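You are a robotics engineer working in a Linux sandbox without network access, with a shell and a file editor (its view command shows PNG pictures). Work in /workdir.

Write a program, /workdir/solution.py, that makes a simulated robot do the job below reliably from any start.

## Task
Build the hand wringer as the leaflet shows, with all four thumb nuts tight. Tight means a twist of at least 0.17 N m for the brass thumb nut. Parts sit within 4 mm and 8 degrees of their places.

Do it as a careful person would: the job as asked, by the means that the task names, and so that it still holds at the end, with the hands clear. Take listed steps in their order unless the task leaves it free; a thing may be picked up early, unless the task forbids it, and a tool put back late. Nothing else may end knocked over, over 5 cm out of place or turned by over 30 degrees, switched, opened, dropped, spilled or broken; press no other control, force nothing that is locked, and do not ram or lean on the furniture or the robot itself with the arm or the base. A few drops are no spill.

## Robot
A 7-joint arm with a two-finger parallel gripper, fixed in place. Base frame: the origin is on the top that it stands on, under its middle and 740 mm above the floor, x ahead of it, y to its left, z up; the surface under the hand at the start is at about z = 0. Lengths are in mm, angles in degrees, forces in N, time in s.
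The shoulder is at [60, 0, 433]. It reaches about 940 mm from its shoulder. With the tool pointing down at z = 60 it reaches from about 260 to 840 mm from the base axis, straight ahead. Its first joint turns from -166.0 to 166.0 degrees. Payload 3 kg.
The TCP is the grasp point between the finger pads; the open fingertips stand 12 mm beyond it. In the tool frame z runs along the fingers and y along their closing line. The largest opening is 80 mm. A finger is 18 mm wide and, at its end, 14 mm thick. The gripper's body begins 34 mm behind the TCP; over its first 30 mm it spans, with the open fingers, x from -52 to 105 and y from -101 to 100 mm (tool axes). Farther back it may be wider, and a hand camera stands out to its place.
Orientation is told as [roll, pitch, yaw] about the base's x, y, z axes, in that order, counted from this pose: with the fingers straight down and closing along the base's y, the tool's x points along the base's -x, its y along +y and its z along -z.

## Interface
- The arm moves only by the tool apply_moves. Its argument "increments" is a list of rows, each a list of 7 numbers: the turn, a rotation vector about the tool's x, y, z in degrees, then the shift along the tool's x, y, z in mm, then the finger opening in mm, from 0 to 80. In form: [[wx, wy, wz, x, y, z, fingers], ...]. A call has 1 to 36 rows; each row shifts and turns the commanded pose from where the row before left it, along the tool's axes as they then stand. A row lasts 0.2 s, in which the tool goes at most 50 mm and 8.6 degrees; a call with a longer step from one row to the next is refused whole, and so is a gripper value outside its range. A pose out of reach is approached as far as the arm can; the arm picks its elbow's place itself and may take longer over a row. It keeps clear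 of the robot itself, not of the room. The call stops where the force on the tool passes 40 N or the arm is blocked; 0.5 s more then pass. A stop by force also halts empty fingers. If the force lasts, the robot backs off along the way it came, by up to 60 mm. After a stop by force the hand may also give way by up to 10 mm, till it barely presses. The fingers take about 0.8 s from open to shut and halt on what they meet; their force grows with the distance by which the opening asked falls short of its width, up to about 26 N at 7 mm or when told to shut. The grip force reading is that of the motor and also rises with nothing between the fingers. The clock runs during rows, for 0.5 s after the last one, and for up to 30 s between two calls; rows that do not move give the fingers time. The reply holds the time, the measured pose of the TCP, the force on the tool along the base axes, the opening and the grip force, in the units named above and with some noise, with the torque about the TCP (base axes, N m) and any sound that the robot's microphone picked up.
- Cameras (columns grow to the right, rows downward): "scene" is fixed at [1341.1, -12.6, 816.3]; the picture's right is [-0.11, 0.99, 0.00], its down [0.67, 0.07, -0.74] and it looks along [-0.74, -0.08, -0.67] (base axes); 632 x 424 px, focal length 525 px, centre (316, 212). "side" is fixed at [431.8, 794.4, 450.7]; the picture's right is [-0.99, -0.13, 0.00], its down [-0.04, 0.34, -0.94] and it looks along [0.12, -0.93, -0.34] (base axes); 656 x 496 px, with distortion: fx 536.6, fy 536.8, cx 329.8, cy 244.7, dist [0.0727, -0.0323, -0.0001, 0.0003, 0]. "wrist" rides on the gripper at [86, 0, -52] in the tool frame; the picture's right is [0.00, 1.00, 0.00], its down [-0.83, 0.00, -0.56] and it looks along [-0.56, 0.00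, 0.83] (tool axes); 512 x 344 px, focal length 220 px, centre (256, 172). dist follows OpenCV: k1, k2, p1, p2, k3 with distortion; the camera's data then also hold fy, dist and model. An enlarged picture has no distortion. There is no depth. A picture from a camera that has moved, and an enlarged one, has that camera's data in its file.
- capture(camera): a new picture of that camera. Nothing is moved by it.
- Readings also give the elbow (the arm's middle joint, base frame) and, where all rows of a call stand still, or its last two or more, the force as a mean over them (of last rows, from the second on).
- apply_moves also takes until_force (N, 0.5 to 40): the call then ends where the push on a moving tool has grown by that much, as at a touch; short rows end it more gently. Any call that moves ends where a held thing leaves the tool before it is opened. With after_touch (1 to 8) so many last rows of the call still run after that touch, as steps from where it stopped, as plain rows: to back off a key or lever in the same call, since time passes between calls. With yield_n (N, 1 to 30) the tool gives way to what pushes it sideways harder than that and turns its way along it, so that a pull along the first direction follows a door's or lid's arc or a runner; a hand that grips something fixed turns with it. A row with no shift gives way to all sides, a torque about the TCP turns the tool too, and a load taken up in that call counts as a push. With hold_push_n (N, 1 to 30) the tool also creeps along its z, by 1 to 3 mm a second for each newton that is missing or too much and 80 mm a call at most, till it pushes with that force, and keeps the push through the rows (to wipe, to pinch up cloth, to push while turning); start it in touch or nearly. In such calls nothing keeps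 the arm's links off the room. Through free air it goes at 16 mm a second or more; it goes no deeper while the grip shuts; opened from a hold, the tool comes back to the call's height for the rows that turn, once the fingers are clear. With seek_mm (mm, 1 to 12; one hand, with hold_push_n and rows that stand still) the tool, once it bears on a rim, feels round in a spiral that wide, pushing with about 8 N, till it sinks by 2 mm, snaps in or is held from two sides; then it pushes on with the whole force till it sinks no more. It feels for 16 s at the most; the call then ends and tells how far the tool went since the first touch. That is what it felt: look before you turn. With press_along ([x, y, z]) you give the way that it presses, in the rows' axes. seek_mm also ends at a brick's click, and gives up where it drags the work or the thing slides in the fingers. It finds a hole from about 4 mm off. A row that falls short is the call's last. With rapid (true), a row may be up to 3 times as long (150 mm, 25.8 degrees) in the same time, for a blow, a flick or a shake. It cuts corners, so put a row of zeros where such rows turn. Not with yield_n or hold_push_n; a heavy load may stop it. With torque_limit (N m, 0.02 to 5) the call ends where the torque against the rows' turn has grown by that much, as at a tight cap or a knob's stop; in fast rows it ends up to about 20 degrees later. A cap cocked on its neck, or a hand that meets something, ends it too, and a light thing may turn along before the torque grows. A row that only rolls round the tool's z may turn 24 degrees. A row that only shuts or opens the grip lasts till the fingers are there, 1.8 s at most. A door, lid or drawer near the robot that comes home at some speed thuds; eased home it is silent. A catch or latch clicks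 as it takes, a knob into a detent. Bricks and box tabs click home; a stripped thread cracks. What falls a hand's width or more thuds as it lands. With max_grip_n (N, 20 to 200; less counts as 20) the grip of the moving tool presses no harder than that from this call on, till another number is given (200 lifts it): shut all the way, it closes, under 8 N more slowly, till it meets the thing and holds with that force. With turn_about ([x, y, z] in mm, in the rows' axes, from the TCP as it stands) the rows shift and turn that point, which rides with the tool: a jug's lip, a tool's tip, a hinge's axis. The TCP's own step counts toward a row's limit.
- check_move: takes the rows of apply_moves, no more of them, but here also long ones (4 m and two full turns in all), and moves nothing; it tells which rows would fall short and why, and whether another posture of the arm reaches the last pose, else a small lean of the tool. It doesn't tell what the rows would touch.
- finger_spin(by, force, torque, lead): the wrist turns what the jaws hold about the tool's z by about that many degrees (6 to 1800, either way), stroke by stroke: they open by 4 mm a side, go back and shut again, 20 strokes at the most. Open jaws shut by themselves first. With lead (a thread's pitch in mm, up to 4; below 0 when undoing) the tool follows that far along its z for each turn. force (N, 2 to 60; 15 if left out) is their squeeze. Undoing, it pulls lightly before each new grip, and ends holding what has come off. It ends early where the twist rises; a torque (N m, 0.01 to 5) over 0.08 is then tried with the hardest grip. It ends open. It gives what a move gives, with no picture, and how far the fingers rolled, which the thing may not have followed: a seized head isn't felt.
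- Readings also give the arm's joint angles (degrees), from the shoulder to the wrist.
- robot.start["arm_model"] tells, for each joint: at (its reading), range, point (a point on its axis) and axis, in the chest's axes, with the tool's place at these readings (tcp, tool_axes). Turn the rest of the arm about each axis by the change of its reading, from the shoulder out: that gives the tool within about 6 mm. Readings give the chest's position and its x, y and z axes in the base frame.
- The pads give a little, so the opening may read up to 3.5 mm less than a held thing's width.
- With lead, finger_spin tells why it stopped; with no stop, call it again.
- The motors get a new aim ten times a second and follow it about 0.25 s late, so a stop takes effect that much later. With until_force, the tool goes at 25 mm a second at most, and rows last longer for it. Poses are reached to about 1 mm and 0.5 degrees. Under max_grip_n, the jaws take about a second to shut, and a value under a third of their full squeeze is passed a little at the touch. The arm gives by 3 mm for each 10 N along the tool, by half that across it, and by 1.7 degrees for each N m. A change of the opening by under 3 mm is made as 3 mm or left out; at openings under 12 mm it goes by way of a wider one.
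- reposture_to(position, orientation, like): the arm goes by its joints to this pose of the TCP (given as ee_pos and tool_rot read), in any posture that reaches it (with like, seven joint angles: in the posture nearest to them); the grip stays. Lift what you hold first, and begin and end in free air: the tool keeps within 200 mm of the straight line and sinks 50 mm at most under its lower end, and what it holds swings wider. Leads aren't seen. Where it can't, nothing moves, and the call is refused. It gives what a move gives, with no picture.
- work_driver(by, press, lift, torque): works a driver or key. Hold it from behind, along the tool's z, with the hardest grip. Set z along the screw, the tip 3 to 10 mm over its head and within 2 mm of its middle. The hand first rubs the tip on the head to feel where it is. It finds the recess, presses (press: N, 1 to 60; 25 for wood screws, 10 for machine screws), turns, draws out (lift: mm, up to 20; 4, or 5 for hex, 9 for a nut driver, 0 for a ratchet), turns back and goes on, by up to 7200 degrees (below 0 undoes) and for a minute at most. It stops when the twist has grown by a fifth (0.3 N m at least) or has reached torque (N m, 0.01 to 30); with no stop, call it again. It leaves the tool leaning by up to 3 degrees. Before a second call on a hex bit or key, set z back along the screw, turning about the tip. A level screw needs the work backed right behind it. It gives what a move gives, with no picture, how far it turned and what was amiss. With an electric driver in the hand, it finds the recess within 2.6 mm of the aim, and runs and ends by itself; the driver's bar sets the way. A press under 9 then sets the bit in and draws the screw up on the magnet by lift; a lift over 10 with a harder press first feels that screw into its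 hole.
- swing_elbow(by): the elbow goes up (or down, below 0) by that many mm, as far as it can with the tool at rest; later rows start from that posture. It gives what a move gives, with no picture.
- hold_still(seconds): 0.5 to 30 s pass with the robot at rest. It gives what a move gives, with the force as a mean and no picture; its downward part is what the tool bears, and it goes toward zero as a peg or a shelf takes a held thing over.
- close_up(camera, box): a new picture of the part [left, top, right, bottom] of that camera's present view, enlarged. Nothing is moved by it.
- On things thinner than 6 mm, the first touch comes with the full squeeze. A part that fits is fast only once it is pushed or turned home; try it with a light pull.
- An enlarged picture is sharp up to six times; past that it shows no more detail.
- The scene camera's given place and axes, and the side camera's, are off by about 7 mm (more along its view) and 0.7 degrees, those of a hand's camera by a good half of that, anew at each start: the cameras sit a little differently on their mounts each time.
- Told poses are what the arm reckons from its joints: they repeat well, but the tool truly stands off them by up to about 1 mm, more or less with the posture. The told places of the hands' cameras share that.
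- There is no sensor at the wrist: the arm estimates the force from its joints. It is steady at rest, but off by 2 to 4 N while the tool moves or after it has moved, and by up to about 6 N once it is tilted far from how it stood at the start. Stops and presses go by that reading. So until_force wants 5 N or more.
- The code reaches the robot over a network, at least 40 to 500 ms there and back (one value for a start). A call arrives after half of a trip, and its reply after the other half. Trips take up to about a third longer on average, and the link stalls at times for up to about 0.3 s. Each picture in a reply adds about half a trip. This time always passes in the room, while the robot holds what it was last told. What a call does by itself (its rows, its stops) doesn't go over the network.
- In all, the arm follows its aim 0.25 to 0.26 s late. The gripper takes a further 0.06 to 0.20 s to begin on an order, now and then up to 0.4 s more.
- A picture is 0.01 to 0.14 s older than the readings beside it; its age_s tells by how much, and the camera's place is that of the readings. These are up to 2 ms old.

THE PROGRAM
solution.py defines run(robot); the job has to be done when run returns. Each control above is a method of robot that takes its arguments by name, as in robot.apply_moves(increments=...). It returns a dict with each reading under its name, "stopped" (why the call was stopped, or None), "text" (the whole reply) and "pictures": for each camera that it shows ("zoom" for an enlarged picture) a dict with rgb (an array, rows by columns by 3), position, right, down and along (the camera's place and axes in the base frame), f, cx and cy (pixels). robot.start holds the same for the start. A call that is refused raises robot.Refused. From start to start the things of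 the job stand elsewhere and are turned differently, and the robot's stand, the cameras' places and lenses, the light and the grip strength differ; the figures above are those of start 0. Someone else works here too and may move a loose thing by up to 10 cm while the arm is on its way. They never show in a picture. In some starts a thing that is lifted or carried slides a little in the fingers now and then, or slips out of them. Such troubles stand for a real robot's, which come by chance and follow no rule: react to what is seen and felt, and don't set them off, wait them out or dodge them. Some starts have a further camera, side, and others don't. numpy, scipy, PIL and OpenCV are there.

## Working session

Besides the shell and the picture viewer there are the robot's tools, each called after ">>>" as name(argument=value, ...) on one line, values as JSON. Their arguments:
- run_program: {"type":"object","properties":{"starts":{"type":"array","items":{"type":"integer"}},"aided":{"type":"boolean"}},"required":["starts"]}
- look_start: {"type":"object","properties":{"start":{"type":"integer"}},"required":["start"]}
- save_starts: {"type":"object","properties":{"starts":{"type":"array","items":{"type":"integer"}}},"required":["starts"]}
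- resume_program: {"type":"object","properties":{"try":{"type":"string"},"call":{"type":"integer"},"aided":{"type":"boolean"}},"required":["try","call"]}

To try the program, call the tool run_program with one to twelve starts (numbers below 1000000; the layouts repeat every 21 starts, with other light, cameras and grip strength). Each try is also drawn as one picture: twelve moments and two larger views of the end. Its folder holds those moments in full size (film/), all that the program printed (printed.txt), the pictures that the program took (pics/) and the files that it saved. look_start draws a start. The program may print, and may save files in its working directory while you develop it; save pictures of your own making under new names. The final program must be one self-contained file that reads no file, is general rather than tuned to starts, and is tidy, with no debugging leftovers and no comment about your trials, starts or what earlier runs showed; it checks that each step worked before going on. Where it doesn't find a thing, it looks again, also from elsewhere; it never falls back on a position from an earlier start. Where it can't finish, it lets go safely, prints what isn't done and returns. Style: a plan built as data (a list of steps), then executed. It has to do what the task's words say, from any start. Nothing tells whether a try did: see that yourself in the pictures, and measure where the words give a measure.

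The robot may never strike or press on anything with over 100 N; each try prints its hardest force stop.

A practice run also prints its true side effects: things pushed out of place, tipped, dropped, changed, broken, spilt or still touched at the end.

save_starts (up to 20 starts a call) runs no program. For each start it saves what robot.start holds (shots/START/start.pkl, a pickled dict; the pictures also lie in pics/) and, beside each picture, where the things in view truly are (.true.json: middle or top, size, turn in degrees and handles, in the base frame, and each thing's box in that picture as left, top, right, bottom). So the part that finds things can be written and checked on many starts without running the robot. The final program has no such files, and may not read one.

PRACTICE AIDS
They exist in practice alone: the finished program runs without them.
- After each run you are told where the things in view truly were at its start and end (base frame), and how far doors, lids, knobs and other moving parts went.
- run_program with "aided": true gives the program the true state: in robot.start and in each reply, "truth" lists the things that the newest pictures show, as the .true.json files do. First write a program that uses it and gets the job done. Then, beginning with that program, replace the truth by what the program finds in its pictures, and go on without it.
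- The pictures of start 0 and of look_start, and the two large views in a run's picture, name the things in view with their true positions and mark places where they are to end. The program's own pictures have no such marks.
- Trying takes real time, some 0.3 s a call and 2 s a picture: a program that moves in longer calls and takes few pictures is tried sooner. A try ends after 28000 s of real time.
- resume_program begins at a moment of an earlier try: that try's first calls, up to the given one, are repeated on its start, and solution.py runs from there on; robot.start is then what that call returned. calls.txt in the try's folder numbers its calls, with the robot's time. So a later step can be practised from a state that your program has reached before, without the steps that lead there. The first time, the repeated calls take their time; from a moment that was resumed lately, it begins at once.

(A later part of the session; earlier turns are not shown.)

```bash
cd /workdir; cat src/10_geometry.py src/20_parts.py
```

```text
"""Builds the hand wringer that the leaflet shows.

Every part is a small model of boxes and rods. The models are fitted to the wrist camera's pictures to
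find the parts, on the table and in the jaws, and they keep the arm's moves clear of everything.
"""
import collections
import contextlib
import functools
import itertools
import re
from dataclasses import dataclass
from typing import NamedTuple

import cv2
import numpy as np
from scipy.optimize import least_squares
from scipy.spatial import ConvexHull
from scipy.spatial.transform import Rotation

# ---------------------------------------------------------------- poses (4 x 4, mm and degrees)

X, Y, Z = np.eye(3)
DOWN = np.diag([-1.0, 1.0, -1.0])


def unit(vector):
    return vector / np.linalg.norm(vector)


def spin(vector):
    """The rotation matrix of a rotation vector in degrees."""
    return cv2.Rodrigues(np.radians(np.asarray(vector, float)))[0]


def spin_of(matrix):
    return Rotation.from_matrix(matrix[:3, :3]).as_rotvec(degrees=True)


def pose(at=(0, 0, 0), turn=None):
    T = np.eye(4)
    T[:3, 3] = at
    if turn is not None:
        T[:3, :3] = turn
    return T


def flat(x, y, z=0.0, yaw=0.0):
    return pose((x, y, z), spin(yaw * Z))


def twist(v):
    return pose(v[:3], spin(v[3:6]))


def inverse(T):
    return pose(-T[:3, :3].T @ T[:3, 3], T[:3, :3].T)


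def carry(T, points):
    return np.asarray(points, float) @ T[:3, :3].T + T[:3, 3]


def shifted(T, by):
    return pose(T[:3, 3] + by, T[:3, :3])


def yaw_of(T):
    return np.degrees(np.arctan2(T[1, 0], T[0, 0]))


def levelled(T, z):
    return flat(T[0, 3], T[1, 3], z, yaw_of(T))


def wrap(angle, period=360.0):
    return (angle + period / 2) % period - period / 2


def apart(A, B):
    """The distance and the angle between two poses."""
    return np.linalg.norm(A[:3, 3] - B[:3, 3]), np.linalg.norm(spin_of(inverse(A) @ B))


def between(A, B, share):
    return pose(A[:3, 3] + share * (B[:3, 3] - A[:3, 3]), A[:3, :3] @ spin(share * spin_of(inverse(A) @ B)))


class Shape:
    """A body made of boxes and rods, with the edges that a camera can see on it."""

    def __init__(self, step=1.5):
        self.step = step
        self.boxes, self.rods, self.outlined = [], [], []
        self.points, self.tangents = np.zeros((0, 3)), np.zeros((0, 3))

    def _add(self, points, tangents):
        self.points = np.vstack([self.points, points])
        self.tangents = np.vstack([self.tangents, np.broadcast_to(tangents, points.shape)])

    def _along(self, a, b):
        length = np.linalg.norm(b - a)
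        count = int(np.clip(length / self.step, 1, 10 + length / (4 * self.step)))
        return a + np.outer((np.arange(count) + 0.75) / (count + 0.5), b - a), (b - a) / length

    def line(self, a, b):
        self._add(*self._along(np.array(a, float), np.array(b, float)))

    def rectangle(self, x0, x1, y0, y1, z):
        corners = [(x0, y0, z), (x1, y0, z), (x1, y1, z), (x0, y1, z)]
        for k in range(4):
            self.line(corners[k - 1], corners[k])

    def circle(self, centre, radius, axis=2):
        angle = np.linspace(0, 2 * np.pi, max(16, int(2 * np.pi * radius / self.step)), endpoint=False)
        u, v = np.eye(3)[(axis + 1) % 3], np.eye(3)[(axis + 2) % 3]
        cos, sin = np.cos(angle)[:, None], np.sin(angle)[:, None]
        self._add(np.array(centre) + radius * (cos * u + sin * v), cos * v - sin * u)

    def box(self, xs, ys, zs, top=False, uprights=False):
        self.boxes.append(np.sort([xs, ys, zs], axis=1).T.astype(float))
        if top:
            self.rectangle(*xs, *ys, zs[1])
        if uprights:
            for x in xs:
                for y in ys:
                    self.line((x, y, zs[0]), (x, y, zs[1]))

    def bar(self, xs, ys, zs, inset, drop):
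        """A box whose upper and lower edges are chamfered."""
        (x0, x1), (y0, y1) = sorted(xs), sorted(ys)
        self.box(xs, ys, (zs[0] + drop, zs[1] - drop), top=True, uprights=True)
        self.box((x0 + inset, x1 - inset), (y0 + inset, y1 - inset), zs, top=True)
        self.rectangle(x0, x1, y0, y1, zs[0] + drop)

    def rod(self, start, axis, length, radius, outline=True):
        """A cylinder that runs from start along one of the body's axes."""
        rod = (np.array(start, float) + min(length, 0) * np.eye(3)[axis], axis, abs(length), radius)
        self.rods.append(rod)
        if outline:
            self.outlined.append(rod)

    def skin(self):
        """Points spread over the body's surfaces."""
        def spread(low, high):
            return np.linspace(low, high, int(np.clip((high - low) / 3.5 + 2, 2, 36)))

        points = []
        for low, high in self.boxes:
            grid = np.stack(np.meshgrid(*map(spread, low, high)), -1).reshape(-1, 3)
            points.append(grid[((grid == low) | (grid == high)).any(1)])
        for start, axis, length, radius in self.rods:
            u, v, w = np.roll(np.eye(3), -axis - 1, 0)
            angle = spread(0, 2 * np.pi * radius)[:, None] / radius
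            ring = radius * (np.cos(angle) * u + np.sin(angle) * v)
            points += [start + ring + h * w for h in spread(0, length)]
            points += [start + ring / 2 + h * w for h in (0, length)]
        return np.vstack(points)

    def hull(self):
        """The points at which the body stands out farthest."""
        return self.skin[ConvexHull(self.skin).vertices]

    def core(self):
        """Points inside the body."""
        points = np.random.default_rng(0).uniform(self.corners[0], self.corners[-1], (6000, 3))
        return points[self.distance(points) < -1][:400]

    def corners(self):
        """The corners of the box round the whole body."""
        return np.array(list(itertools.product(*zip(self.skin.min(0), self.skin.max(0)))))

    def edges(self, eye):
        """Edge points and their directions, with the outlines of the rods as seen from eye."""
        points, tangents = [self.points], [self.tangents]
        for start, axis, length, radius in self.outlined:
            e = np.eye(3)[axis]
            u = (eye - start) * (1 - e)
            distance = max(np.linalg.norm(u), 1e-6)
            cos = min(radius / distance, 1.0)
            for side in (-1, 1):
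                a = start + radius / distance * (cos * u + side * np.sqrt(1 - cos * cos) * np.cross(e, u))
                line, tangent = self._along(a, a + length * e)
                points.append(line)
                tangents.append(np.broadcast_to(tangent, line.shape))
        return np.vstack(points), np.vstack(tangents)

    def hides(self, points, eye, slack=0.25):
        """Which of the points this body covers, seen from eye; both in the body's frame."""
        way = eye - points
        way = np.where(np.abs(way) < 1e-9, 1e-9, way)
        hidden = np.zeros(len(points), bool)
        for low, high in self.boxes:
            a, b = (low + slack - points) / way, (high - slack - points) / way
            hidden |= np.maximum(np.minimum(a, b).max(1), 0) < np.minimum(np.maximum(a, b).min(1), 1)
        for start, axis, length, radius in self.rods:
            across = np.arange(3) != axis
            p, w = (points - start)[:, across], way[:, across]
            ww, pw = (w * w).sum(1), (p * w).sum(1)
            square = pw * pw - ww * ((p * p).sum(1) - (radius - slack) ** 2)
            root = np.sqrt(np.maximum(square, 0))
            a = (start[axis] + slack - points[:, axis]) / way[:, axis]
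            b = a + (length - 2 * slack) / way[:, axis]
            enter = np.maximum(np.maximum(np.minimum(a, b), (-pw - root) / ww), 0)
            hidden |= (square > 0) & (enter < np.minimum(np.minimum(np.maximum(a, b), (root - pw) / ww), 1))
        return hidden

    def solids(self):
        """Boxes and rods alike: the order of their axes, their middles, their half sizes and their radii."""
        solids = [((0, 1, 2), (low + high) / 2, (high - low) / 2, 0) for low, high in self.boxes]
        for start, axis, length, radius in self.rods:
            order = np.roll((0, 1, 2), -axis - 1)
            solids.append((order, start[order] + length / 2 * Z, length / 2 * Z, radius))
        order, *sizes = map(np.array, zip(*solids))
        return order.T, *(size.T[..., None].astype(np.float32) for size in sizes)

    def distance(self, points):
        """The signed distance of each point from the body."""
        def join(a, b):
            return np.sqrt(np.maximum(a, 0) ** 2 + np.maximum(b, 0) ** 2) + np.minimum(np.maximum(a, b), 0)

        order, middles, halves, radii = self.solids
        u, v, w = np.abs(points.T.astype(np.float32)[order] - middles) - halves
        return join(join(u, v) - radii, w).min(0)

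    def patches(self):
        """The skin in patches that reach 14 mm from their middles: the middles, and the patch of each point."""
        cells, patch = np.unique(np.round(self.skin / 16), axis=0, return_inverse=True)
        return 16 * cells, patch.ravel()

    def gap(self, other, place, most):
        """How far another body at this place in the body's frame keeps from it, up to most."""
        corners = carry(place, other.corners)
        if (corners.max(0) < self.corners[0] - most).any() or (corners.min(0) > self.corners[-1] + most).any():
            return most
        middles, patch = other.patches
        rough = self.distance(carry(place, middles))
        near = rough - 14 < min(most, rough.min() + 14)
        return self.distance(carry(place, other.skin[near[patch]])).min(initial=most)


# ---------------------------------------------------------------- the parts, the hand and the furniture

SIDES = (-1, 1)
STUD_TOP = 150.0
ROLLER_PITCH = 72.0


def frame_shape():
    s = Shape(2.0)
    s.box((-132, 132), (-75, 75), (0, 8))
    s.box((-130, 130), (-73, 73), (8, 10))
    s.rectangle(-131.7, 131.7, -74.7, 74.7, 8.6)
    for a in SIDES:
        s.box((a * 105, a * 119), (-12.4, 12.4), (10, 20), top=True)
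        s.line((a * 105, -34, 10), (a * 105, 34, 10))
        s.box((-40, 40), (a * 28.5, a * 32.5), (10, 14))
        s.box((a * 92.5, a * 96.5), (-15, 15), (10, 14))
        for b in SIDES:
            s.box((a * 105, a * 119), (b * 12.4, b * 34), (10, 122), top=True, uprights=True)
            s.box((a * 106.7, a * 117.3), (b * 14.1, b * 32.3), (121, 125.2), top=True)
            s.rod((a * 112, b * 25, 125.2), 2, 22.8, 3.0)
            s.rod((a * 112, b * 25, 147), 2, 3, 2.0, outline=False)
            s.circle((a * 112, b * 25, STUD_TOP), 2.0)
            s.rod((a * 70, b * 54, 10), 2, 38, 8.1)
            s.circle((a * 70, b * 54, 48), 8.1)
            s.rod((a * 70, b * 54, 48), 2, 7, 3.5)
            s.rod((a * 70, b * 54, 54), 2, 3, 2.6, outline=False)
            s.circle((a * 70, b * 54, 57), 2.6)
    return s


def tray_shape():
    s = Shape(2.0)
    s.box((-90, 90), (-26, 26), (0, 3))
    for a in SIDES:
        s.box((a * 89, a * 92), (-26, 26), (1.5, 13))
        s.box((-90, 90), (a * 25, a * 28), (1.5, 13))
        for x, y, z in ((91.7, 27.7, 13.3), (89.2, 25.2, 13.6), (91.7, 27.7, 1.0)):
            s.line((a * x, -21, z), (a * x, 21, z))
            s.line((-85, a * y, z), (85, a * y, z))
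    return s


def block_shape(upper):
    s = Shape(1.0)
    s.bar((-7.45, 7.45), (-12, 12), (0, 14), 0.45, 0.7)
    for a in SIDES:
        s.bar((a * 7.45, a * 11.4), (-17, 17), (3, 14) if upper else (0, 11), 0.45, 0.7)
    if upper:
        s.rod((0, 0, 14), 2, 6.5, 2.95)
        s.circle((0, 0, 22), 2.25)
    return s


def roller_shape(crank):
    s = Shape(2.0)
    s.rod((-96, 0, 0), 0, 192, 18)
    for a in SIDES:
        s.circle((a * 96, 0, 0), 18, axis=0)
        for start, end, radius in ((97, 104, 14), (104, 118.5, 12)):
            s.rod((a * start, 0, 0), 0, a * (end - start), radius)
            s.circle((a * end, 0, 0), radius, axis=0)
    if crank:
        s.rod((119, 0, 0), 0, 21, 5)
        s.rod((142, 0, 0), 0, 4, 36)
        s.rod((148, 0, -26), 0, 28, 7, outline=False)
        for x, radius in ((140, 34), (142, 36), (146, 36)):
            s.circle((x, 0, 0), radius, axis=0)
    return s


def ring_shape(radius, height, chamfer, hole, hub=0):
    s = Shape(1.0)
    s.rod((0, 0, hub + chamfer), 2, height - hub - 2 * chamfer, radius)
    s.rod((0, 0, hub), 2, height - hub, radius - chamfer, outline=False)
    s.rod((0, 0, 0), 2, height, 6.5, outline=False)
    for r, z in ((radius, hub + chamfer), (radius, height - chamfer), (radius - chamfer, height), (hole, height)):
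        s.circle((0, 0, z), r)
    return s


def plate_shape(x, y, holes, radius):
    s = Shape(1.5)
    s.box((-x, x), (-y, y), (0.3, 9.9), top=True, uprights=True)
    s.rectangle(-x, x, -y, y, 0.3)
    for a in SIDES:
        s.circle((*(a * np.array(holes)), 10), radius)
    return s


def rack_shape():
    s = Shape()
    s.box((-64, 64), (-8, 8), (0, 12))
    for a in SIDES:
        s.box((a * 64, a * 76), (-62, 62), (0, 22))
        for y in (-62, -17, 10, 55):
            s.box((a * 64, a * 76), (y, y + 7), (22, 35))
    return s


def leaflet_shape():
    """A leaning sheet on a prop; y runs back from its lower edge."""
    s = Shape(5.0)
    corners = [(-210, 0, 2), (210, 0, 2), (210, 151, 263), (-210, 151, 263)]
    for k in range(4):
        s.line(corners[k - 1], corners[k])
    for y in range(0, 150, 10):
        s.box((-210, 210), (y + 10, y + 22), (1.74 * y, 1.74 * y + 17))
    s.box((-210, 210), (163, 165), (0, 260))
    return s


def stand_shape():
    """The robot's own foot and column."""
    s = Shape()
    s.box((-190, 149), (-130, 216), (66, 101))
    s.box((-100, 132), (-95, 95), (101, 125))
    for x, z, length, radius in ((0, 0, 12, 122), (0, 12, 54, 110), (60, 101, 140, 84), (60, 241, 260, 70)):
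        s.rod((x, 0, z), 2, length, radius, outline=False)
    return s


@functools.cache
def hand_shape(opening, whole=True):
    """The gripper in the tool's frame: its fingers alone, or whole with the camera and the wrist."""
    s = Shape()
    for a in SIDES:
        for inner, outer, z0, z1 in ((0, 14, -6, 12), (8, 18, -10, -5), (10, 21, -14, -10), (12, 24, -18, -14),
                                     (14, 26.5, -34, -18)):
            s.box((-9, 9), (a * (opening / 2 + inner), a * (opening / 2 + outer)), (z0, z1))
    if whole:
        for xs, half, zs in (((-19, 19), 101, (-48, -34)), ((-25, 25), 103, (-140, -48)), ((-32, 32), 35, (-100, -62)),
                             ((-53, -31), 17, (-93, -42)), ((24, 80), 8, (-106, -68)),
                             ((74, 106), 16, (-64, -43)), ((78, 118), 16, (-90, -58))):
            s.box(xs, (-half, half), zs)
        s.rod((0, 0, -100), 2, -180, 50, outline=False)
    return s


@dataclass(eq=False)
class Grip:
    """The tool's pose in a part's frame, and the same without its roll about the part's x."""
    tool: np.ndarray
    upright: np.ndarray
    width: float
    pitch: float
    cost: float


def grips(width, yaws, tips, pitches=(0, 15, -15, 30, 40, 48, 55), shifts=(0,), rolls=(0,), cost=0.0):
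    """Ways to hold a part, the first of each choice being the best.

    The finger tips stand at the height tips; pitch raises the camera's side, and shift moves the
    jaws toward that side.
    """
    found = []
    for yaw, pitch, shift, roll in itertools.product(yaws, pitches, shifts, rolls):
        height = tips + 12 * np.cos(np.radians(pitch)) + 9 * abs(np.sin(np.radians(pitch)))
        tool = flat(0, 0, 0, yaw) @ pose((-shift, 0, height), DOWN @ spin(pitch * Y))
        found.append(Grip(twist((0, 0, 0, roll, 0, 0)) @ tool, tool, width, pitch,
                          cost + abs(pitch - pitches[0]) + abs(shift - shifts[0]) + 2 * abs(roll)))
    return found


@dataclass(eq=False)
class Kind:
    """period is the turn after which a part looks the same (0 if round); it lies at the height rest."""
    name: str
    shape: Shape
    colour: tuple = ()
    period: float = 180
    grips: tuple = ()
    rest: float = 0.0

    @property
    def size(self):
        return np.ptp(self.shape.corners, axis=0).max()


# Colours beside the table's: the ranges of log(red / green), log(green / blue) and log(green).
GREEN = ((-3, -0.15), (0.02, 1), (-3, 0.3))
BLUE = ((-3, -0.2), (-2, -0.12), (-2, 0.5))
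RED = ((0.55, 3), (-0.4, 0.4), (-3, 0.5))
BRASS = ((-0.1, 0.55), (0.42, 3), (-2, 2))
BLACK = ((-0.13, 0.13), (-0.15, 0.2), (-4, -0.55))
WOOD = ((0.01, 0.25), (0.13, 0.42), (-0.1, 1))
PALE = ((-0.09, 0.1), (-0.1, 0.26), (0.18, 2))
GLARE = 238  # the red and the green of brass that mirrors a lamp

ALONG, ACROSS, ROUND = (0, 180), (90, -90), range(0, 360, 15)
LEANS = (0, 6, -6, 11, -11)

FRAME = Kind("frame", frame_shape(), GREEN)
RACK = Kind("rack", rack_shape())
LEAFLET = Kind("leaflet", leaflet_shape(), PALE, 360)
STAND = Kind("stand", stand_shape())
TRAY = Kind("drip tray", tray_shape(), PALE, 180, grips(56, ALONG, 4.5, (20, 30, 10, 42), (0, 10, 27, -15, -28, -45, -65)))
LOWER_BLOCK = Kind("lower block", block_shape(False), BRASS, 180,
                   grips(22.8, ACROSS, 2.5) + grips(34, ALONG, 2.5, cost=20))
UPPER_BLOCK = Kind("upper block", block_shape(True), BLACK, 180,
                   grips(22.8, ACROSS, 6.5) + grips(34, ALONG, 4.5, cost=20))
CRANK_ROLLER = Kind("crank roller", roller_shape(True), PALE, 360,
                    grips(36, (180,), -10, (25, 12, 35), (18, 3, 33), LEANS)
                    + grips(36, (0,), -10, (25, 12, 35), (-18, -3, -33), LEANS), 40)
TOP_ROLLER = Kind("top roller", roller_shape(False), BLUE, 180, grips(36, ALONG, -10, (25, 12, 35), (13, 26, -8, -22), LEANS), 40)
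BUFFER = Kind("rubber buffer", ring_shape(9.48, 16, 1.2, 4.46), RED, 0, grips(19, ROUND, 3.5))
YOKE = Kind("yoke", plate_shape(8.85, 35.9, (0, 25), 3.7), GREEN, 180,
            grips(18, ACROSS, 2.5) + grips(18, ACROSS, 2.5, shifts=(24, -24), cost=60) + grips(72, ALONG, 2.5, cost=60))
NUT = Kind("thumb nut", ring_shape(11.8, 14, 0.8, 3.45, hub=4), BRASS, 0, grips(23.5, ROUND, 3.5))
BOARD = Kind("feed board", plate_shape(94.8, 18.85, (70, 0), 4.1), WOOD, 180,
             grips(38, ALONG, 3.5, (0, 15), (0, 15, -15, 35, -35)))
ROLLERS = (CRANK_ROLLER, TOP_ROLLER)
HAULS = grips(36, ALONG, -10, (0, 20, -15, 35), (0, 25, -25, 48, -48, 89, -89), (0, 7, -7, 14, -14))  # on the top roller, to draw the rack


@dataclass(eq=False)
class Thing:
    """A thing at its place; seat is its place on the frame, once it is built in."""
    kind: Kind
    place: np.ndarray
    seat: np.ndarray = None


@dataclass
class Load:
    """A thing in the jaws, its pose in the tool's frame, and where it lay."""
    thing: Thing
    in_hand: np.ndarray
    grip: Grip = None
    origin: np.ndarray = None
    setbacks: int = 0


class Setback(Exception):
    """A step went otherwise than planned."""
```

```bash
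cd /workdir; cat src/30_vision.py src/40_arm.py
```

```text
# ---------------------------------------------------------------- fitting shapes to pictures

def in_sight(points, eye, bodies):
    """Which of the points none of the bodies (shapes and their places) hides from the eye."""
    seen = np.ones(len(points), bool)
    for shape, place in bodies:
        into = inverse(place)
        local, local_eye = carry(into, points), carry(into, eye)
        near = seen & ((np.maximum(local, local_eye) > shape.corners[0]) & (np.minimum(local, local_eye) < shape.corners[-1])).all(1)
        if near.any():
            seen[near] = ~shape.hides(local[near], local_eye)
    return seen


class View:
    """A picture and its camera; mount is the correction to the camera's told place.

    table holds the table's hues. fill tells for each pixel how much it looks like what is sought, and covers are
    the bodies that may hide that.
    """

    def __init__(self, picture, mount=np.eye(4)):
        self.rgb = np.asarray(picture["rgb"])
        self.f, self.centre = picture["f"], np.array([picture["cx"], picture["cy"]]) - 0.5
        axes = np.array([picture["right"], picture["down"], picture["along"]], float).T
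        self.told = pose(picture["position"], Rotation.from_matrix(axes).as_matrix())
        self.camera = self.told @ mount
        self.size = np.array(self.rgb.shape[1::-1])
        self.tone = cv2.GaussianBlur(np.sqrt(self.rgb.astype(np.float32) + 6), (0, 0), 0.8)
        self.grain = 1.5 * np.median(np.linalg.norm(self.tone[:, 2:] - self.tone[:, :-2], axis=2)) / 2 + 0.02
        self.table, self.fill, self.covers = None, None, []

    def pixels(self, points):
        """Pixels of points given in the camera's frame."""
        return self.centre + self.f * points[..., :2] / np.maximum(points[..., 2:], 1.0)

    def project(self, points):
        return self.pixels(carry(inverse(self.camera), points))

    def on_level(self, pixels, z):
        """Where the rays through these pixels meet the level z."""
        flat_rays = (np.asarray(pixels, float) - self.centre) / self.f
        rays = np.concatenate([flat_rays, np.ones_like(flat_rays[..., :1])], -1) @ self.camera[:3, :3].T
        return self.camera[:3, 3] + rays * (z - self.camera[2, 3]) / np.minimum(rays[..., 2:], -1e-3)

    def inside(self, pixels, margin=0):
        return ((pixels >= margin) & (pixels <= self.size - 1 - margin)).all(-1)

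    def hues(self):
        """log(red / green), log(green / blue) and log(green) of each pixel."""
        red, green, blue = cv2.split(np.log(cv2.GaussianBlur(self.rgb.astype(np.float32), (0, 0), 0.7) + 8))
        return cv2.merge([red - green, green - blue, green])

    def gauge(self, table, bodies):
        """Finds how light the table, which has about these hues, is round each pixel; the bodies are left out."""
        pixels = np.stack(np.meshgrid(*(np.arange(4, n, 8) for n in self.size)), -1)
        hues, free = self.hues[4::8, 4::8], np.ones(self.rgb.shape[:2], bool)
        for shape, place in bodies:
            free &= ~self.silhouette(shape, place, 3)
        free = free[4::8, 4::8] & (np.abs(hues[..., :2] - table[:2]) < 0.08).all(-1)
        nodes, samples = self.on_level(pixels[1::4, 1::4], 0), self.on_level(pixels[free], 0)
        lights = np.r_[hues[free][:, 2], table[2]]
        near = np.linalg.norm(nodes[..., None, :] - samples, axis=-1) < 100
        order = np.argsort(lights)
        sums = np.concatenate([near, np.full((*near.shape[:2], 1), 12)], -1)[..., order].cumsum(-1)
        light = lights[order][(sums < sums[..., -1:] / 2).sum(-1)].astype(np.float32)
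        self.table = np.dstack(np.broadcast_arrays(*table[:2], cv2.resize(light, self.size.tolist()))).astype(np.float32)

    def likeness(self, colour):
        """How much each pixel looks like a colour, from 0 to 1."""
        (low, high), hues = np.array(colour, np.float32).T, self.hues - self.table
        like = np.clip(0.5 + (np.minimum(hues - low, high - hues) / np.float32([0.06, 0.06, 0.2])).min(2), 0, 1)
        if colour is BRASS:
            like[self.rgb[..., :2].min(2) > GLARE] = 1
        return like

    def shows(self, points):
        """Which of the points are in the picture and not covered."""
        return self.inside(self.project(points)) & in_sight(points, self.camera[:3, 3], self.covers)

    def sample(self, image, pixels):
        pixels = pixels.astype(np.float32)
        return cv2.remap(image, pixels[..., 0], pixels[..., 1], cv2.INTER_LINEAR, borderMode=cv2.BORDER_REPLICATE)

    def cover(self, bodies):
        """Names the bodies (shapes and their places) that may hide what is looked for."""
        self.covers = []
        for shape, place in bodies:
            pixels = self.project(carry(place, shape.corners))
            if (pixels.max(0) > 0).all() and (pixels.min(0) < self.size).all():
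                self.covers.append((shape, place))

    def outline(self, shape, to_camera, margin=3):
        """The edge points of a shape that are in sight, their pixels and the edges' normals there."""
        eye = inverse(to_camera)[:3, 3]
        points, tangents = shape.edges(eye)
        seen = carry(to_camera, points)
        pixels = self.pixels(seen)
        along = self.pixels(carry(to_camera, points + 0.1 * tangents)) - pixels
        length = np.linalg.norm(along, axis=1)
        keep = self.inside(pixels, margin) & (seen[:, 2] > 20) & (length > 0.02 * self.f / np.abs(seen[:, 2]))
        keep[keep] = ~shape.hides(points[keep], eye)
        keep[keep] = in_sight(carry(self.camera, seen[keep]), self.camera[:3, 3], self.covers)
        along = along[keep] / length[keep, None]
        return points[keep], pixels[keep], np.stack([-along[:, 1], along[:, 0]], 1)

    def profiles(self, pixels, normals, reach):
        """How sharply the picture changes across each edge point, from -reach to reach pixels beside it."""
        steps = np.arange(-reach - 1, reach + 2)[None, :, None]
        along = np.stack([normals[:, 1], -normals[:, 0]], 1)
        strip = sum(self.sample(self.tone, (pixels + k * along)[:, None] + steps * normals[:, None]) for k in (-1.5, 0, 1.5))
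        return np.linalg.norm(strip[:, 2:] - strip[:, :-2], axis=2) / (6 * self.grain)

    def outward(self, shape, to_camera, points, pixels, normals):
        """For the edge points on a shape's silhouette, which way of the normal leads off it (1 or -1); else 0."""
        back, aside = inverse(to_camera), 0.9 * normals / carry(to_camera, points)[:, 2:]
        rays = np.vstack([(pixels - self.centre) / self.f + side * aside for side in SIDES])
        hit = shape.hides(carry(back, 2000 * np.c_[rays, np.ones(len(rays))]), back[:3, 3], 0).reshape(2, -1)
        return hit[0].astype(int) - hit[1]

    def ridges(self, pixels, normals, outward, reach):
        """The candidates for an edge beside each point: their offsets and their weights, from 0 to 1.

        A silhouette edge counts little where the sought colour lies outside it.
        """
        g = self.profiles(pixels, normals, reach + 3)
        left, middle, right = g[:, 2:-4], g[:, 3:-3], g[:, 4:-2]
        peak = (middle >= left) & (middle > right)
        offsets = np.arange(-reach, reach + 1) + peak * 0.5 * (right - left) / np.maximum(2 * middle - left - right, 1e-6)
        height = np.maximum(middle - 0.7 * np.minimum(g[:, :-6], g[:, 6:]), 0) ** 2
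        fill = self.sample(self.fill, pixels[:, None] + np.arange(-reach - 3, reach + 4)[None, :, None] * normals[:, None])
        wrong = np.maximum(outward[:, None] * (fill[:, 6:] - fill[:, :-6]), 0)
        return offsets, peak * height / (height + 4.0) * (1 - 0.95 * wrong)

    def edge_maps(self, scale):
        """For each of eight directions, how much like an edge across it the picture is, shrunk by scale."""
        tone = cv2.resize(self.tone, None, fx=1 / scale, fy=1 / scale, interpolation=cv2.INTER_AREA)
        gx, gy = (cv2.Sobel(tone, cv2.CV_32F, *order, scale=1 / 8) for order in ((1, 0), (0, 1)))
        slopes = np.array([np.linalg.norm(gx * np.cos(a) + gy * np.sin(a), axis=2) for a in np.arange(8) * np.pi / 8])
        square = np.maximum(slopes - 1.5 * np.roll(slopes, 4, 0), 0) ** 2
        maps = (square / (square + max(0.25, 2 * self.grain / scale) ** 2)).astype(np.float32)
        return np.pad([cv2.GaussianBlur(m, (0, 0), 0.7) for m in maps], ((0, 0), (1, 1), (1, 1)))

    def silhouette(self, shape, place, margin=0):
        """Which pixels the hull of a shape takes up, widened by margin pixels."""
        mask = np.zeros(self.rgb.shape[:2], np.uint8)
        outline = cv2.convexHull(np.clip(self.project(carry(place, shape.hull)), -5000, 5000).astype(np.int32))
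        cv2.fillPoly(mask, [outline], 1)
        cv2.polylines(mask, [outline], True, 1, 2 * margin + 1)
        return mask > 0


def grid(spans, step):
    """All shifts up to the spans, step apart."""
    return np.stack(np.meshgrid(*(step * np.arange(-int(s / step), int(s / step) + 1) for s in spans)), -1).reshape(-1, len(spans))


def search(shape, view, places, shifts, step, keep=5):
    """The places, each moved by any of the shifts (step mm apart), at which the shape best fits edges and colour."""
    into = inverse(view.camera)
    per_mm = view.f / carry(into, places[0][:3, 3])[2]
    scale = max(1.0, 0.6 * step * per_mm)
    maps = view.edge_maps(scale)
    limit = np.array(maps.shape[:0:-1]) - 1
    moves = (shifts @ into[:3, :3].T).astype(np.float32)[:, None]
    found = []
    for place in places:
        outline = view.outline(shape, into @ place, margin=-len(view.rgb) / 2)
        count = len(outline[0])
        if count < 8:
            continue
        points, pixels, normals = (part[np.linspace(0, count - 1, min(count, 140)).astype(int)] for part in outline)
        outward = view.outward(shape, into @ place, points, pixels, normals)
        bins = np.round(np.arctan2(normals[:, 1], normals[:, 0]) * 8 / np.pi).astype(int) % 8
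        pixels = view.pixels(carry(into @ place, points).astype(np.float32) + moves)
        cells = np.clip((pixels + 0.5) / scale + 1, 0, limit).astype(int)
        scores = maps[bins, cells[..., 1], cells[..., 0]].mean(1)
        scores += view.sample(view.fill, view.pixels(carry(into @ place, shape.core[:60]).astype(np.float32) + moves)).mean(1) / 2
        off = outward[:, None] * normals * (1 + 0.6 * step * per_mm)
        scores += (view.sample(view.fill, pixels - off) - view.sample(view.fill, pixels + off)).sum(1) / (np.abs(outward).sum() + 5) / 2
        found += [(scores[k], shifted(place, shifts[k])) for k in np.argsort(scores)[-12:]]
    best = []
    for _, place in sorted(found, key=lambda pair: -pair[0]):
        if len(best) < keep and all(np.abs(carry(place - other, shape.corners)).max() > 1.6 * step for other in best):
            best.append(place)
    return best


def adjust(shape, views, to_camera, sigma, reach, start=0.0):
    """Finds the parameters x, near 0 as sigma tells, with which the shape lies on the edges in the views.

    to_camera(x, k) gives the shape's pose in the camera of view k; at x = start it is up to reach mm off.
    Returns x and the share of the shape's edges that were found.
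    """
    sigma = np.asarray(sigma, float)
    x = np.zeros(len(sigma)) + start
    found = count = 0
    for blur in np.r_[reach / 2 * 0.65 ** np.arange(7), 0, 0]:
        normal, pull = np.diag(1 / sigma ** 2), -x / sigma ** 2
        found = count = 0
        for k, view in enumerate(views):
            into = to_camera(x, k)
            points, pixels, normals = view.outline(shape, into)
            if len(points) < 4:
                continue
            width = np.clip(blur * view.f / carry(into, points)[:, 2], 0.9, 12)
            outward = view.outward(shape, into, points, pixels, normals)
            offsets, weights = view.ridges(pixels, normals, outward, int(2.5 * width.max()) + 1)
            found += (weights * (np.abs(offsets) < 1.5)).max(1).sum()
            count += len(points)
            weights = weights * np.exp(-0.5 * (offsets / width[:, None]) ** 2)
            total = weights.sum(1)
            miss = (weights * offsets).sum(1) / (total + 1e-6)
            trust = total / (total + 0.3) / (1.0 + width) ** 2
            J = np.stack([((view.pixels(carry(to_camera(x + step, k), points)) - pixels) * normals).sum(1) * 100
                          for step in 0.01 * np.eye(len(x))], 1)
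            normal += J.T @ (J * trust[:, None])
            pull += J.T @ (miss * trust)
        x += np.linalg.solve(normal, pull)
    return x, found / (count + 10)


# ---------------------------------------------------------------- the arm

class Arm:
    """The arm's kinematics, its readings and its moves; aim is the pose that it was last told."""

    def __init__(self, robot):
        self.robot = robot
        model, start = robot.start["arm_model"], robot.start
        chest = pose(start["chest position"], np.array(start["chest axes"], float).T)
        self.at, self.points = np.array(model["at"], float), carry(chest, model["point"])
        self.axes = np.array(model["axis"], float) @ chest[:3, :3].T
        self.axes /= np.linalg.norm(self.axes, axis=1, keepdims=True)
        self.end = chest @ pose(model["tcp"], Rotation.from_matrix(np.array(model["tool_axes"], float).T).as_matrix())
        self.low, self.high = np.array(model["range"], float).T + [[2], [-2]]
        self.low[3], self.low[4], self.high[4] = 35, -100, 100
        self.opening = 80.0
        self.read(start)

    def read(self, reply, aim=None):
        self.tool = pose(reply["ee_pos"], Rotation.from_euler("xyz", reply["tool_rot"], degrees=True).as_matrix() @ DOWN)
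        self.joints, self.width = np.array(reply["joint angles"], float), reply["width"]
        self.aim = self.tool if aim is None or reply["stopped"] or apart(aim, self.tool)[0] > 10 else aim
        self.reply, self.at_rest = reply, False
        return reply["stopped"]

    def forward(self, joints):
        """The tool's pose at these joint angles, and a point and the direction of each joint's axis."""
        turn, shift = np.eye(3), np.zeros(3)
        points, axes = np.zeros((7, 3)), np.zeros((7, 3))
        for k in range(7):
            points[k], axes[k] = turn @ self.points[k] + shift, turn @ self.axes[k]
            turn = turn @ spin(self.axes[k] * (joints[k] - self.at[k]))
            shift = points[k] - turn @ self.points[k]
        return pose(shift, turn) @ self.end, points, axes

    def solve(self, goal, joints):
        """Joint angles near the given ones that reach the goal with the elbow upright, or None."""
        def error(q):
            tool, points, axes = self.forward(q)
            turn = cv2.Rodrigues(goal[:3, :3] @ tool[:3, :3].T)[0].ravel()
            jacobian = np.radians(np.vstack([np.cross(axes, tool[:3, 3] - points).T, 300 * axes.T]))
            return np.r_[goal[:3, 3] - tool[:3, 3], 300 * turn], jacobian

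        q, damping, stiffness = np.clip(joints, self.low, self.high), 0.3, np.array([1, 1, 1, 1, 4, 1, 1.0])
        q[0], q[2] = q[0] + q[2] * np.cos(np.radians(q[1])), 0
        miss, jacobian = error(q)
        for _ in range(40):
            if miss @ miss < 0.01:
                return q
            free = np.array([1, 1, 0, 1, 1, 1, 1.0])
            for _ in range(3):
                J = jacobian * free
                step = np.linalg.solve(J.T @ J + np.diag(damping * stiffness), J.T @ miss)
                stuck = ((q <= self.low) & (step < 0)) | ((q >= self.high) & (step > 0))
                if not stuck.any():
                    break
                free[stuck] = 0
            trial = np.clip(q + step * min(1, 25 / (np.abs(step).max() + 1e-9)), self.low, self.high)
            new_miss, new_jacobian = error(trial)
            if new_miss @ new_miss < 0.99 * miss @ miss:
                q, miss, jacobian, damping = trial, new_miss, new_jacobian, max(damping / 4, 1e-3)
            elif damping > 100:
                break
            else:
                damping *= 20
        return None

    def posture(self, goal):
        """Joint angles that reach the goal with the elbow upright, or None."""
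        wrist = carry(goal, (0, 0, -207)) - self.points[0]
        bearing = np.degrees(np.arctan2(wrist[1], wrist[0]))
        middle = (self.low[6] + self.high[6]) / 2
        roll = middle + wrap(bearing - np.degrees(np.arctan2(-goal[0, 1], goal[1, 1])) - middle)
        return self.solve(goal, np.array([bearing, 25, 0, 115, 0, 40, roll]))

    def at_ease(self, joints):
        """Whether every joint has some play left."""
        return np.minimum(joints - self.low, self.high - joints).min() > 5

    def balls(self, joints):
        """The centres of balls of LINK_RADIUS that cover the elbow and the forearm."""
        _, points, axes = self.forward(joints)
        forearm = [points[4] - along * axes[4] for along in (0, 70, 140, 210, 280)]
        return np.array([points[3], points[5] + 55 * axes[5], points[5] - 55 * axes[5], *forearm])

    def height(self, joints):
        """How high the elbow or the forearm stands."""
        return self.balls(joints)[:, 2].max()

    def slide(self, goal, mm=40.0, opening=None, **options):
        """Moves the tool straight to the goal, mm a row; returns why it was stopped, if it was."""
        self.opening = self.opening if opening is None else float(opening)
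        distance, angle = apart(self.aim, goal)
        count = int(max(distance / mm, angle / min(8, mm / 3))) + 1
        poses = [between(self.aim, goal, k / count) for k in range(count + 1)]
        steps = [inverse(a) @ b for a, b in zip(poses, poses[1:])]
        rows = [[*spin_of(step).tolist(), *step[:3, 3].tolist(), self.opening] for step in steps]
        for k in range(0, count, 36):
            if self.read(self.robot.apply_moves(increments=rows[k:k + 36], **options), poses[min(k + 36, count)]):
                break
        return self.reply["stopped"]

    def swing(self, joints):
        """Moves to a posture by the joints; returns why it was stopped, if it was."""
        goal = self.forward(joints)[0]
        angles = Rotation.from_matrix(goal[:3, :3] @ DOWN).as_euler("xyz", degrees=True)
        try:
            return self.read(self.robot.reposture_to(position=goal[:3, 3].tolist(), orientation=angles.tolist(),
                                                     like=joints.tolist()), goal)
        except self.robot.Refused as refusal:
            return str(refusal)

    def seek(self):
        """Feels round for a hole below, pressing lightly, and sinks into it."""
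        self.read(self.robot.apply_moves(increments=[[0, 0, 0, 0, 0, 0, self.opening]] * 5, hold_push_n=8, seek_mm=5,
                                         press_along=(-self.tool[2, :3]).tolist()))

    def roll(self, *strokes):
        """Rolls the tool about its z, for each stroke by so many degrees with the jaws at its opening."""
        rows = []
        for degrees, self.opening in strokes:
            count, still = int(abs(degrees) / 23.5) + 1, [0, 0, 0, 0, 0, 0, self.opening]
            rows += [still] + [[0, 0, degrees / count, 0, 0, 0, self.opening]] * count + [still] * 2
        return self.read(self.robot.apply_moves(increments=rows), self.aim @ flat(0, 0, 0, sum(s[0] for s in strokes)))

    def settle(self):
        if not self.at_rest:
            self.read(self.robot.hold_still(seconds=0.5), self.aim)
            self.at_rest = True

    def jaws(self, opening):
        self.opening = float(opening)
        self.read(self.robot.apply_moves(increments=[[0, 0, 0, 0, 0, 0, self.opening]]), self.aim)


# ---------------------------------------------------------------- what stands where, and ways between

LINK_RADIUS = 66.0
HEADROOM = 785.0  # the elbow stays this low, for the shelf over the bench
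WALL = 260.0


class Scene:
    """The things that are known, and how far the arm keeps from them."""

    def __init__(self, arm, things):
        self.arm, self.things = arm, list(things)

    def all_of(self, kind):
        return [thing for thing in self.things if thing.kind is kind]

    @property
    def frame(self):
        return self.all_of(FRAME)[0]

    def loose(self, kind):
        return [thing for thing in self.all_of(kind) if thing.seat is None]

    def add(self, thing):
        """Notes a thing; the rack lies under the two rollers, with its y toward the top roller."""
        self.things.append(thing)
        rollers = [roller for kind in ROLLERS for roller in self.loose(kind)]
        if len(rollers) == 2 and not self.all_of(RACK):
            crank, top = (roller.place for roller in rollers)
            side = np.sign((inverse(top) @ crank)[1, 3])
            self.things.append(Thing(RACK, levelled(top @ flat(0, side * ROLLER_PITCH / 2, 0, 90 + 90 * side), 0)))

    def riders(self):
        """The rack and the rollers on it."""
        return [*self.all_of(RACK), *self.loose(TOP_ROLLER), *self.loose(CRANK_ROLLER)]

    def move(self, thing, place):
        """Notes a new place of a thing, and of what lies on it or under it."""
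        motion, riders = place @ inverse(thing.place), self.riders()
        for other in riders if thing in riders else [thing]:
            other.place = motion @ other.place

    def move_frame(self, place):
        self.frame.place = place
        for thing in self.things:
            if thing.seat is not None:
                thing.place = place @ thing.seat

    def gap(self, shape, place, skip=(), table=True):
        """How far a body keeps from the things and from the table, up to 30 mm."""
        gap = min(30.0, carry(place, shape.hull)[:, 2].min()) if table else 30.0
        into = inverse(place)
        for thing in self.things:
            if thing not in skip and gap > -1:
                gap = shape.gap(thing.kind.shape, into @ thing.place, gap)
        return gap

    def elbow_room(self, joints):
        """How far the elbow and the forearm keep from the stand, the leaflet and the wall behind it."""
        balls = self.arm.balls(joints)
        gaps = [STAND.shape.distance(balls[1:5]).min() + 12]
        for leaflet in self.all_of(LEAFLET):
            points = carry(inverse(leaflet.place), balls)
            gaps += [LEAFLET.shape.distance(points).min(), WALL - points[:, 1].max()]
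        return min(gaps) - LINK_RADIUS

    def clearance(self, joints, opening, load=None):
        """How far the arm, the hand and the load keep from everything."""
        tool, skip = self.arm.forward(joints)[0], [load.thing] if load else []
        gap = min(self.elbow_room(joints), self.gap(hand_shape(round(opening)), tool, skip))
        return min(gap, self.gap(load.thing.kind.shape, tool @ load.in_hand, skip)) if load else gap

    def climb(self, joints, height, room):
        """Postures on a way of straight lines from this one up to the height, or None; room tells a posture's clearance."""
        arm = self.arm
        tool = arm.forward(joints)[0]
        outward = unit((tool[:3, 3] - arm.points[0]) * (1, 1, 0))
        rise, wanted = (height - tool[2, 3]) * Z, min(10, room(joints) - 1)
        bends = [(), (rise / 3,), (rise * 2 / 3,), (-60 * tool[:3, 2],), (40 * outward,), (80 * outward,)]
        for bend, out in itertools.product(bends, (0, 40, 80, 130)):
            if bend and bend[0] @ outward > out + 1:
                continue
            corners, postures = [tool, *(shifted(tool, shift) for shift in (*bend, rise + out * outward))], [joints]
            for a, b in zip(corners, corners[1:]):
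                count, q = int(apart(a, b)[0] / 12) + 1, postures[-1]
                for k in range(count):
                    q = arm.solve(between(a, b, (k + 1) / count), q)
                    if q is None or room(q) < wanted:
                        break
                else:
                    postures.append(q)
                    continue
                break
            else:
                return postures
        return None

    def route(self, goal, opening, load=None):
        """A way to the goal posture: postures to slide up through, and postures to swing to and slide down through."""
        arm = self.arm

        def room(joints):
            return self.clearance(joints, opening, load)

        @functools.cache
        def column(end, height):
            joints = (arm.joints, goal)[end]
            if not height:
                return [joints] if room(joints) > 14 else None
            return self.climb(joints, height, room) if arm.forward(joints)[0][2, 3] < height - 20 else None

        def swing_is_free(a, b):
            floor = min(arm.forward(a)[0][2, 3], arm.forward(b)[0][2, 3]) - 40
            count = int(np.abs((b - a) * (1, 1, 1, 1, 0.6, 0.6, 0.4)).max() / 1.5) + 2
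            ends = np.array([room(a), room(b)])
            for share in sorted(np.arange(1, count) / count, key=lambda s: abs(s - 0.5)):
                joints = a + share * (b - a)
                wanted = min(22, (ends - 2 + count * np.array([share, 1 - share])).min())
                if arm.forward(joints)[0][2, 3] < floor or arm.height(joints) > HEADROOM + 4 or room(joints) < wanted:
                    return False
            return True

        for heights in sorted(itertools.product((0, 215, 290, 370), repeat=2), key=lambda pair: (max(pair), sum(pair))):
            up, down = column(0, heights[0]), column(1, heights[1])
            if up and down and swing_is_free(up[-1], down[-1]):
                return up[1:], down[::-1]
        return None
```

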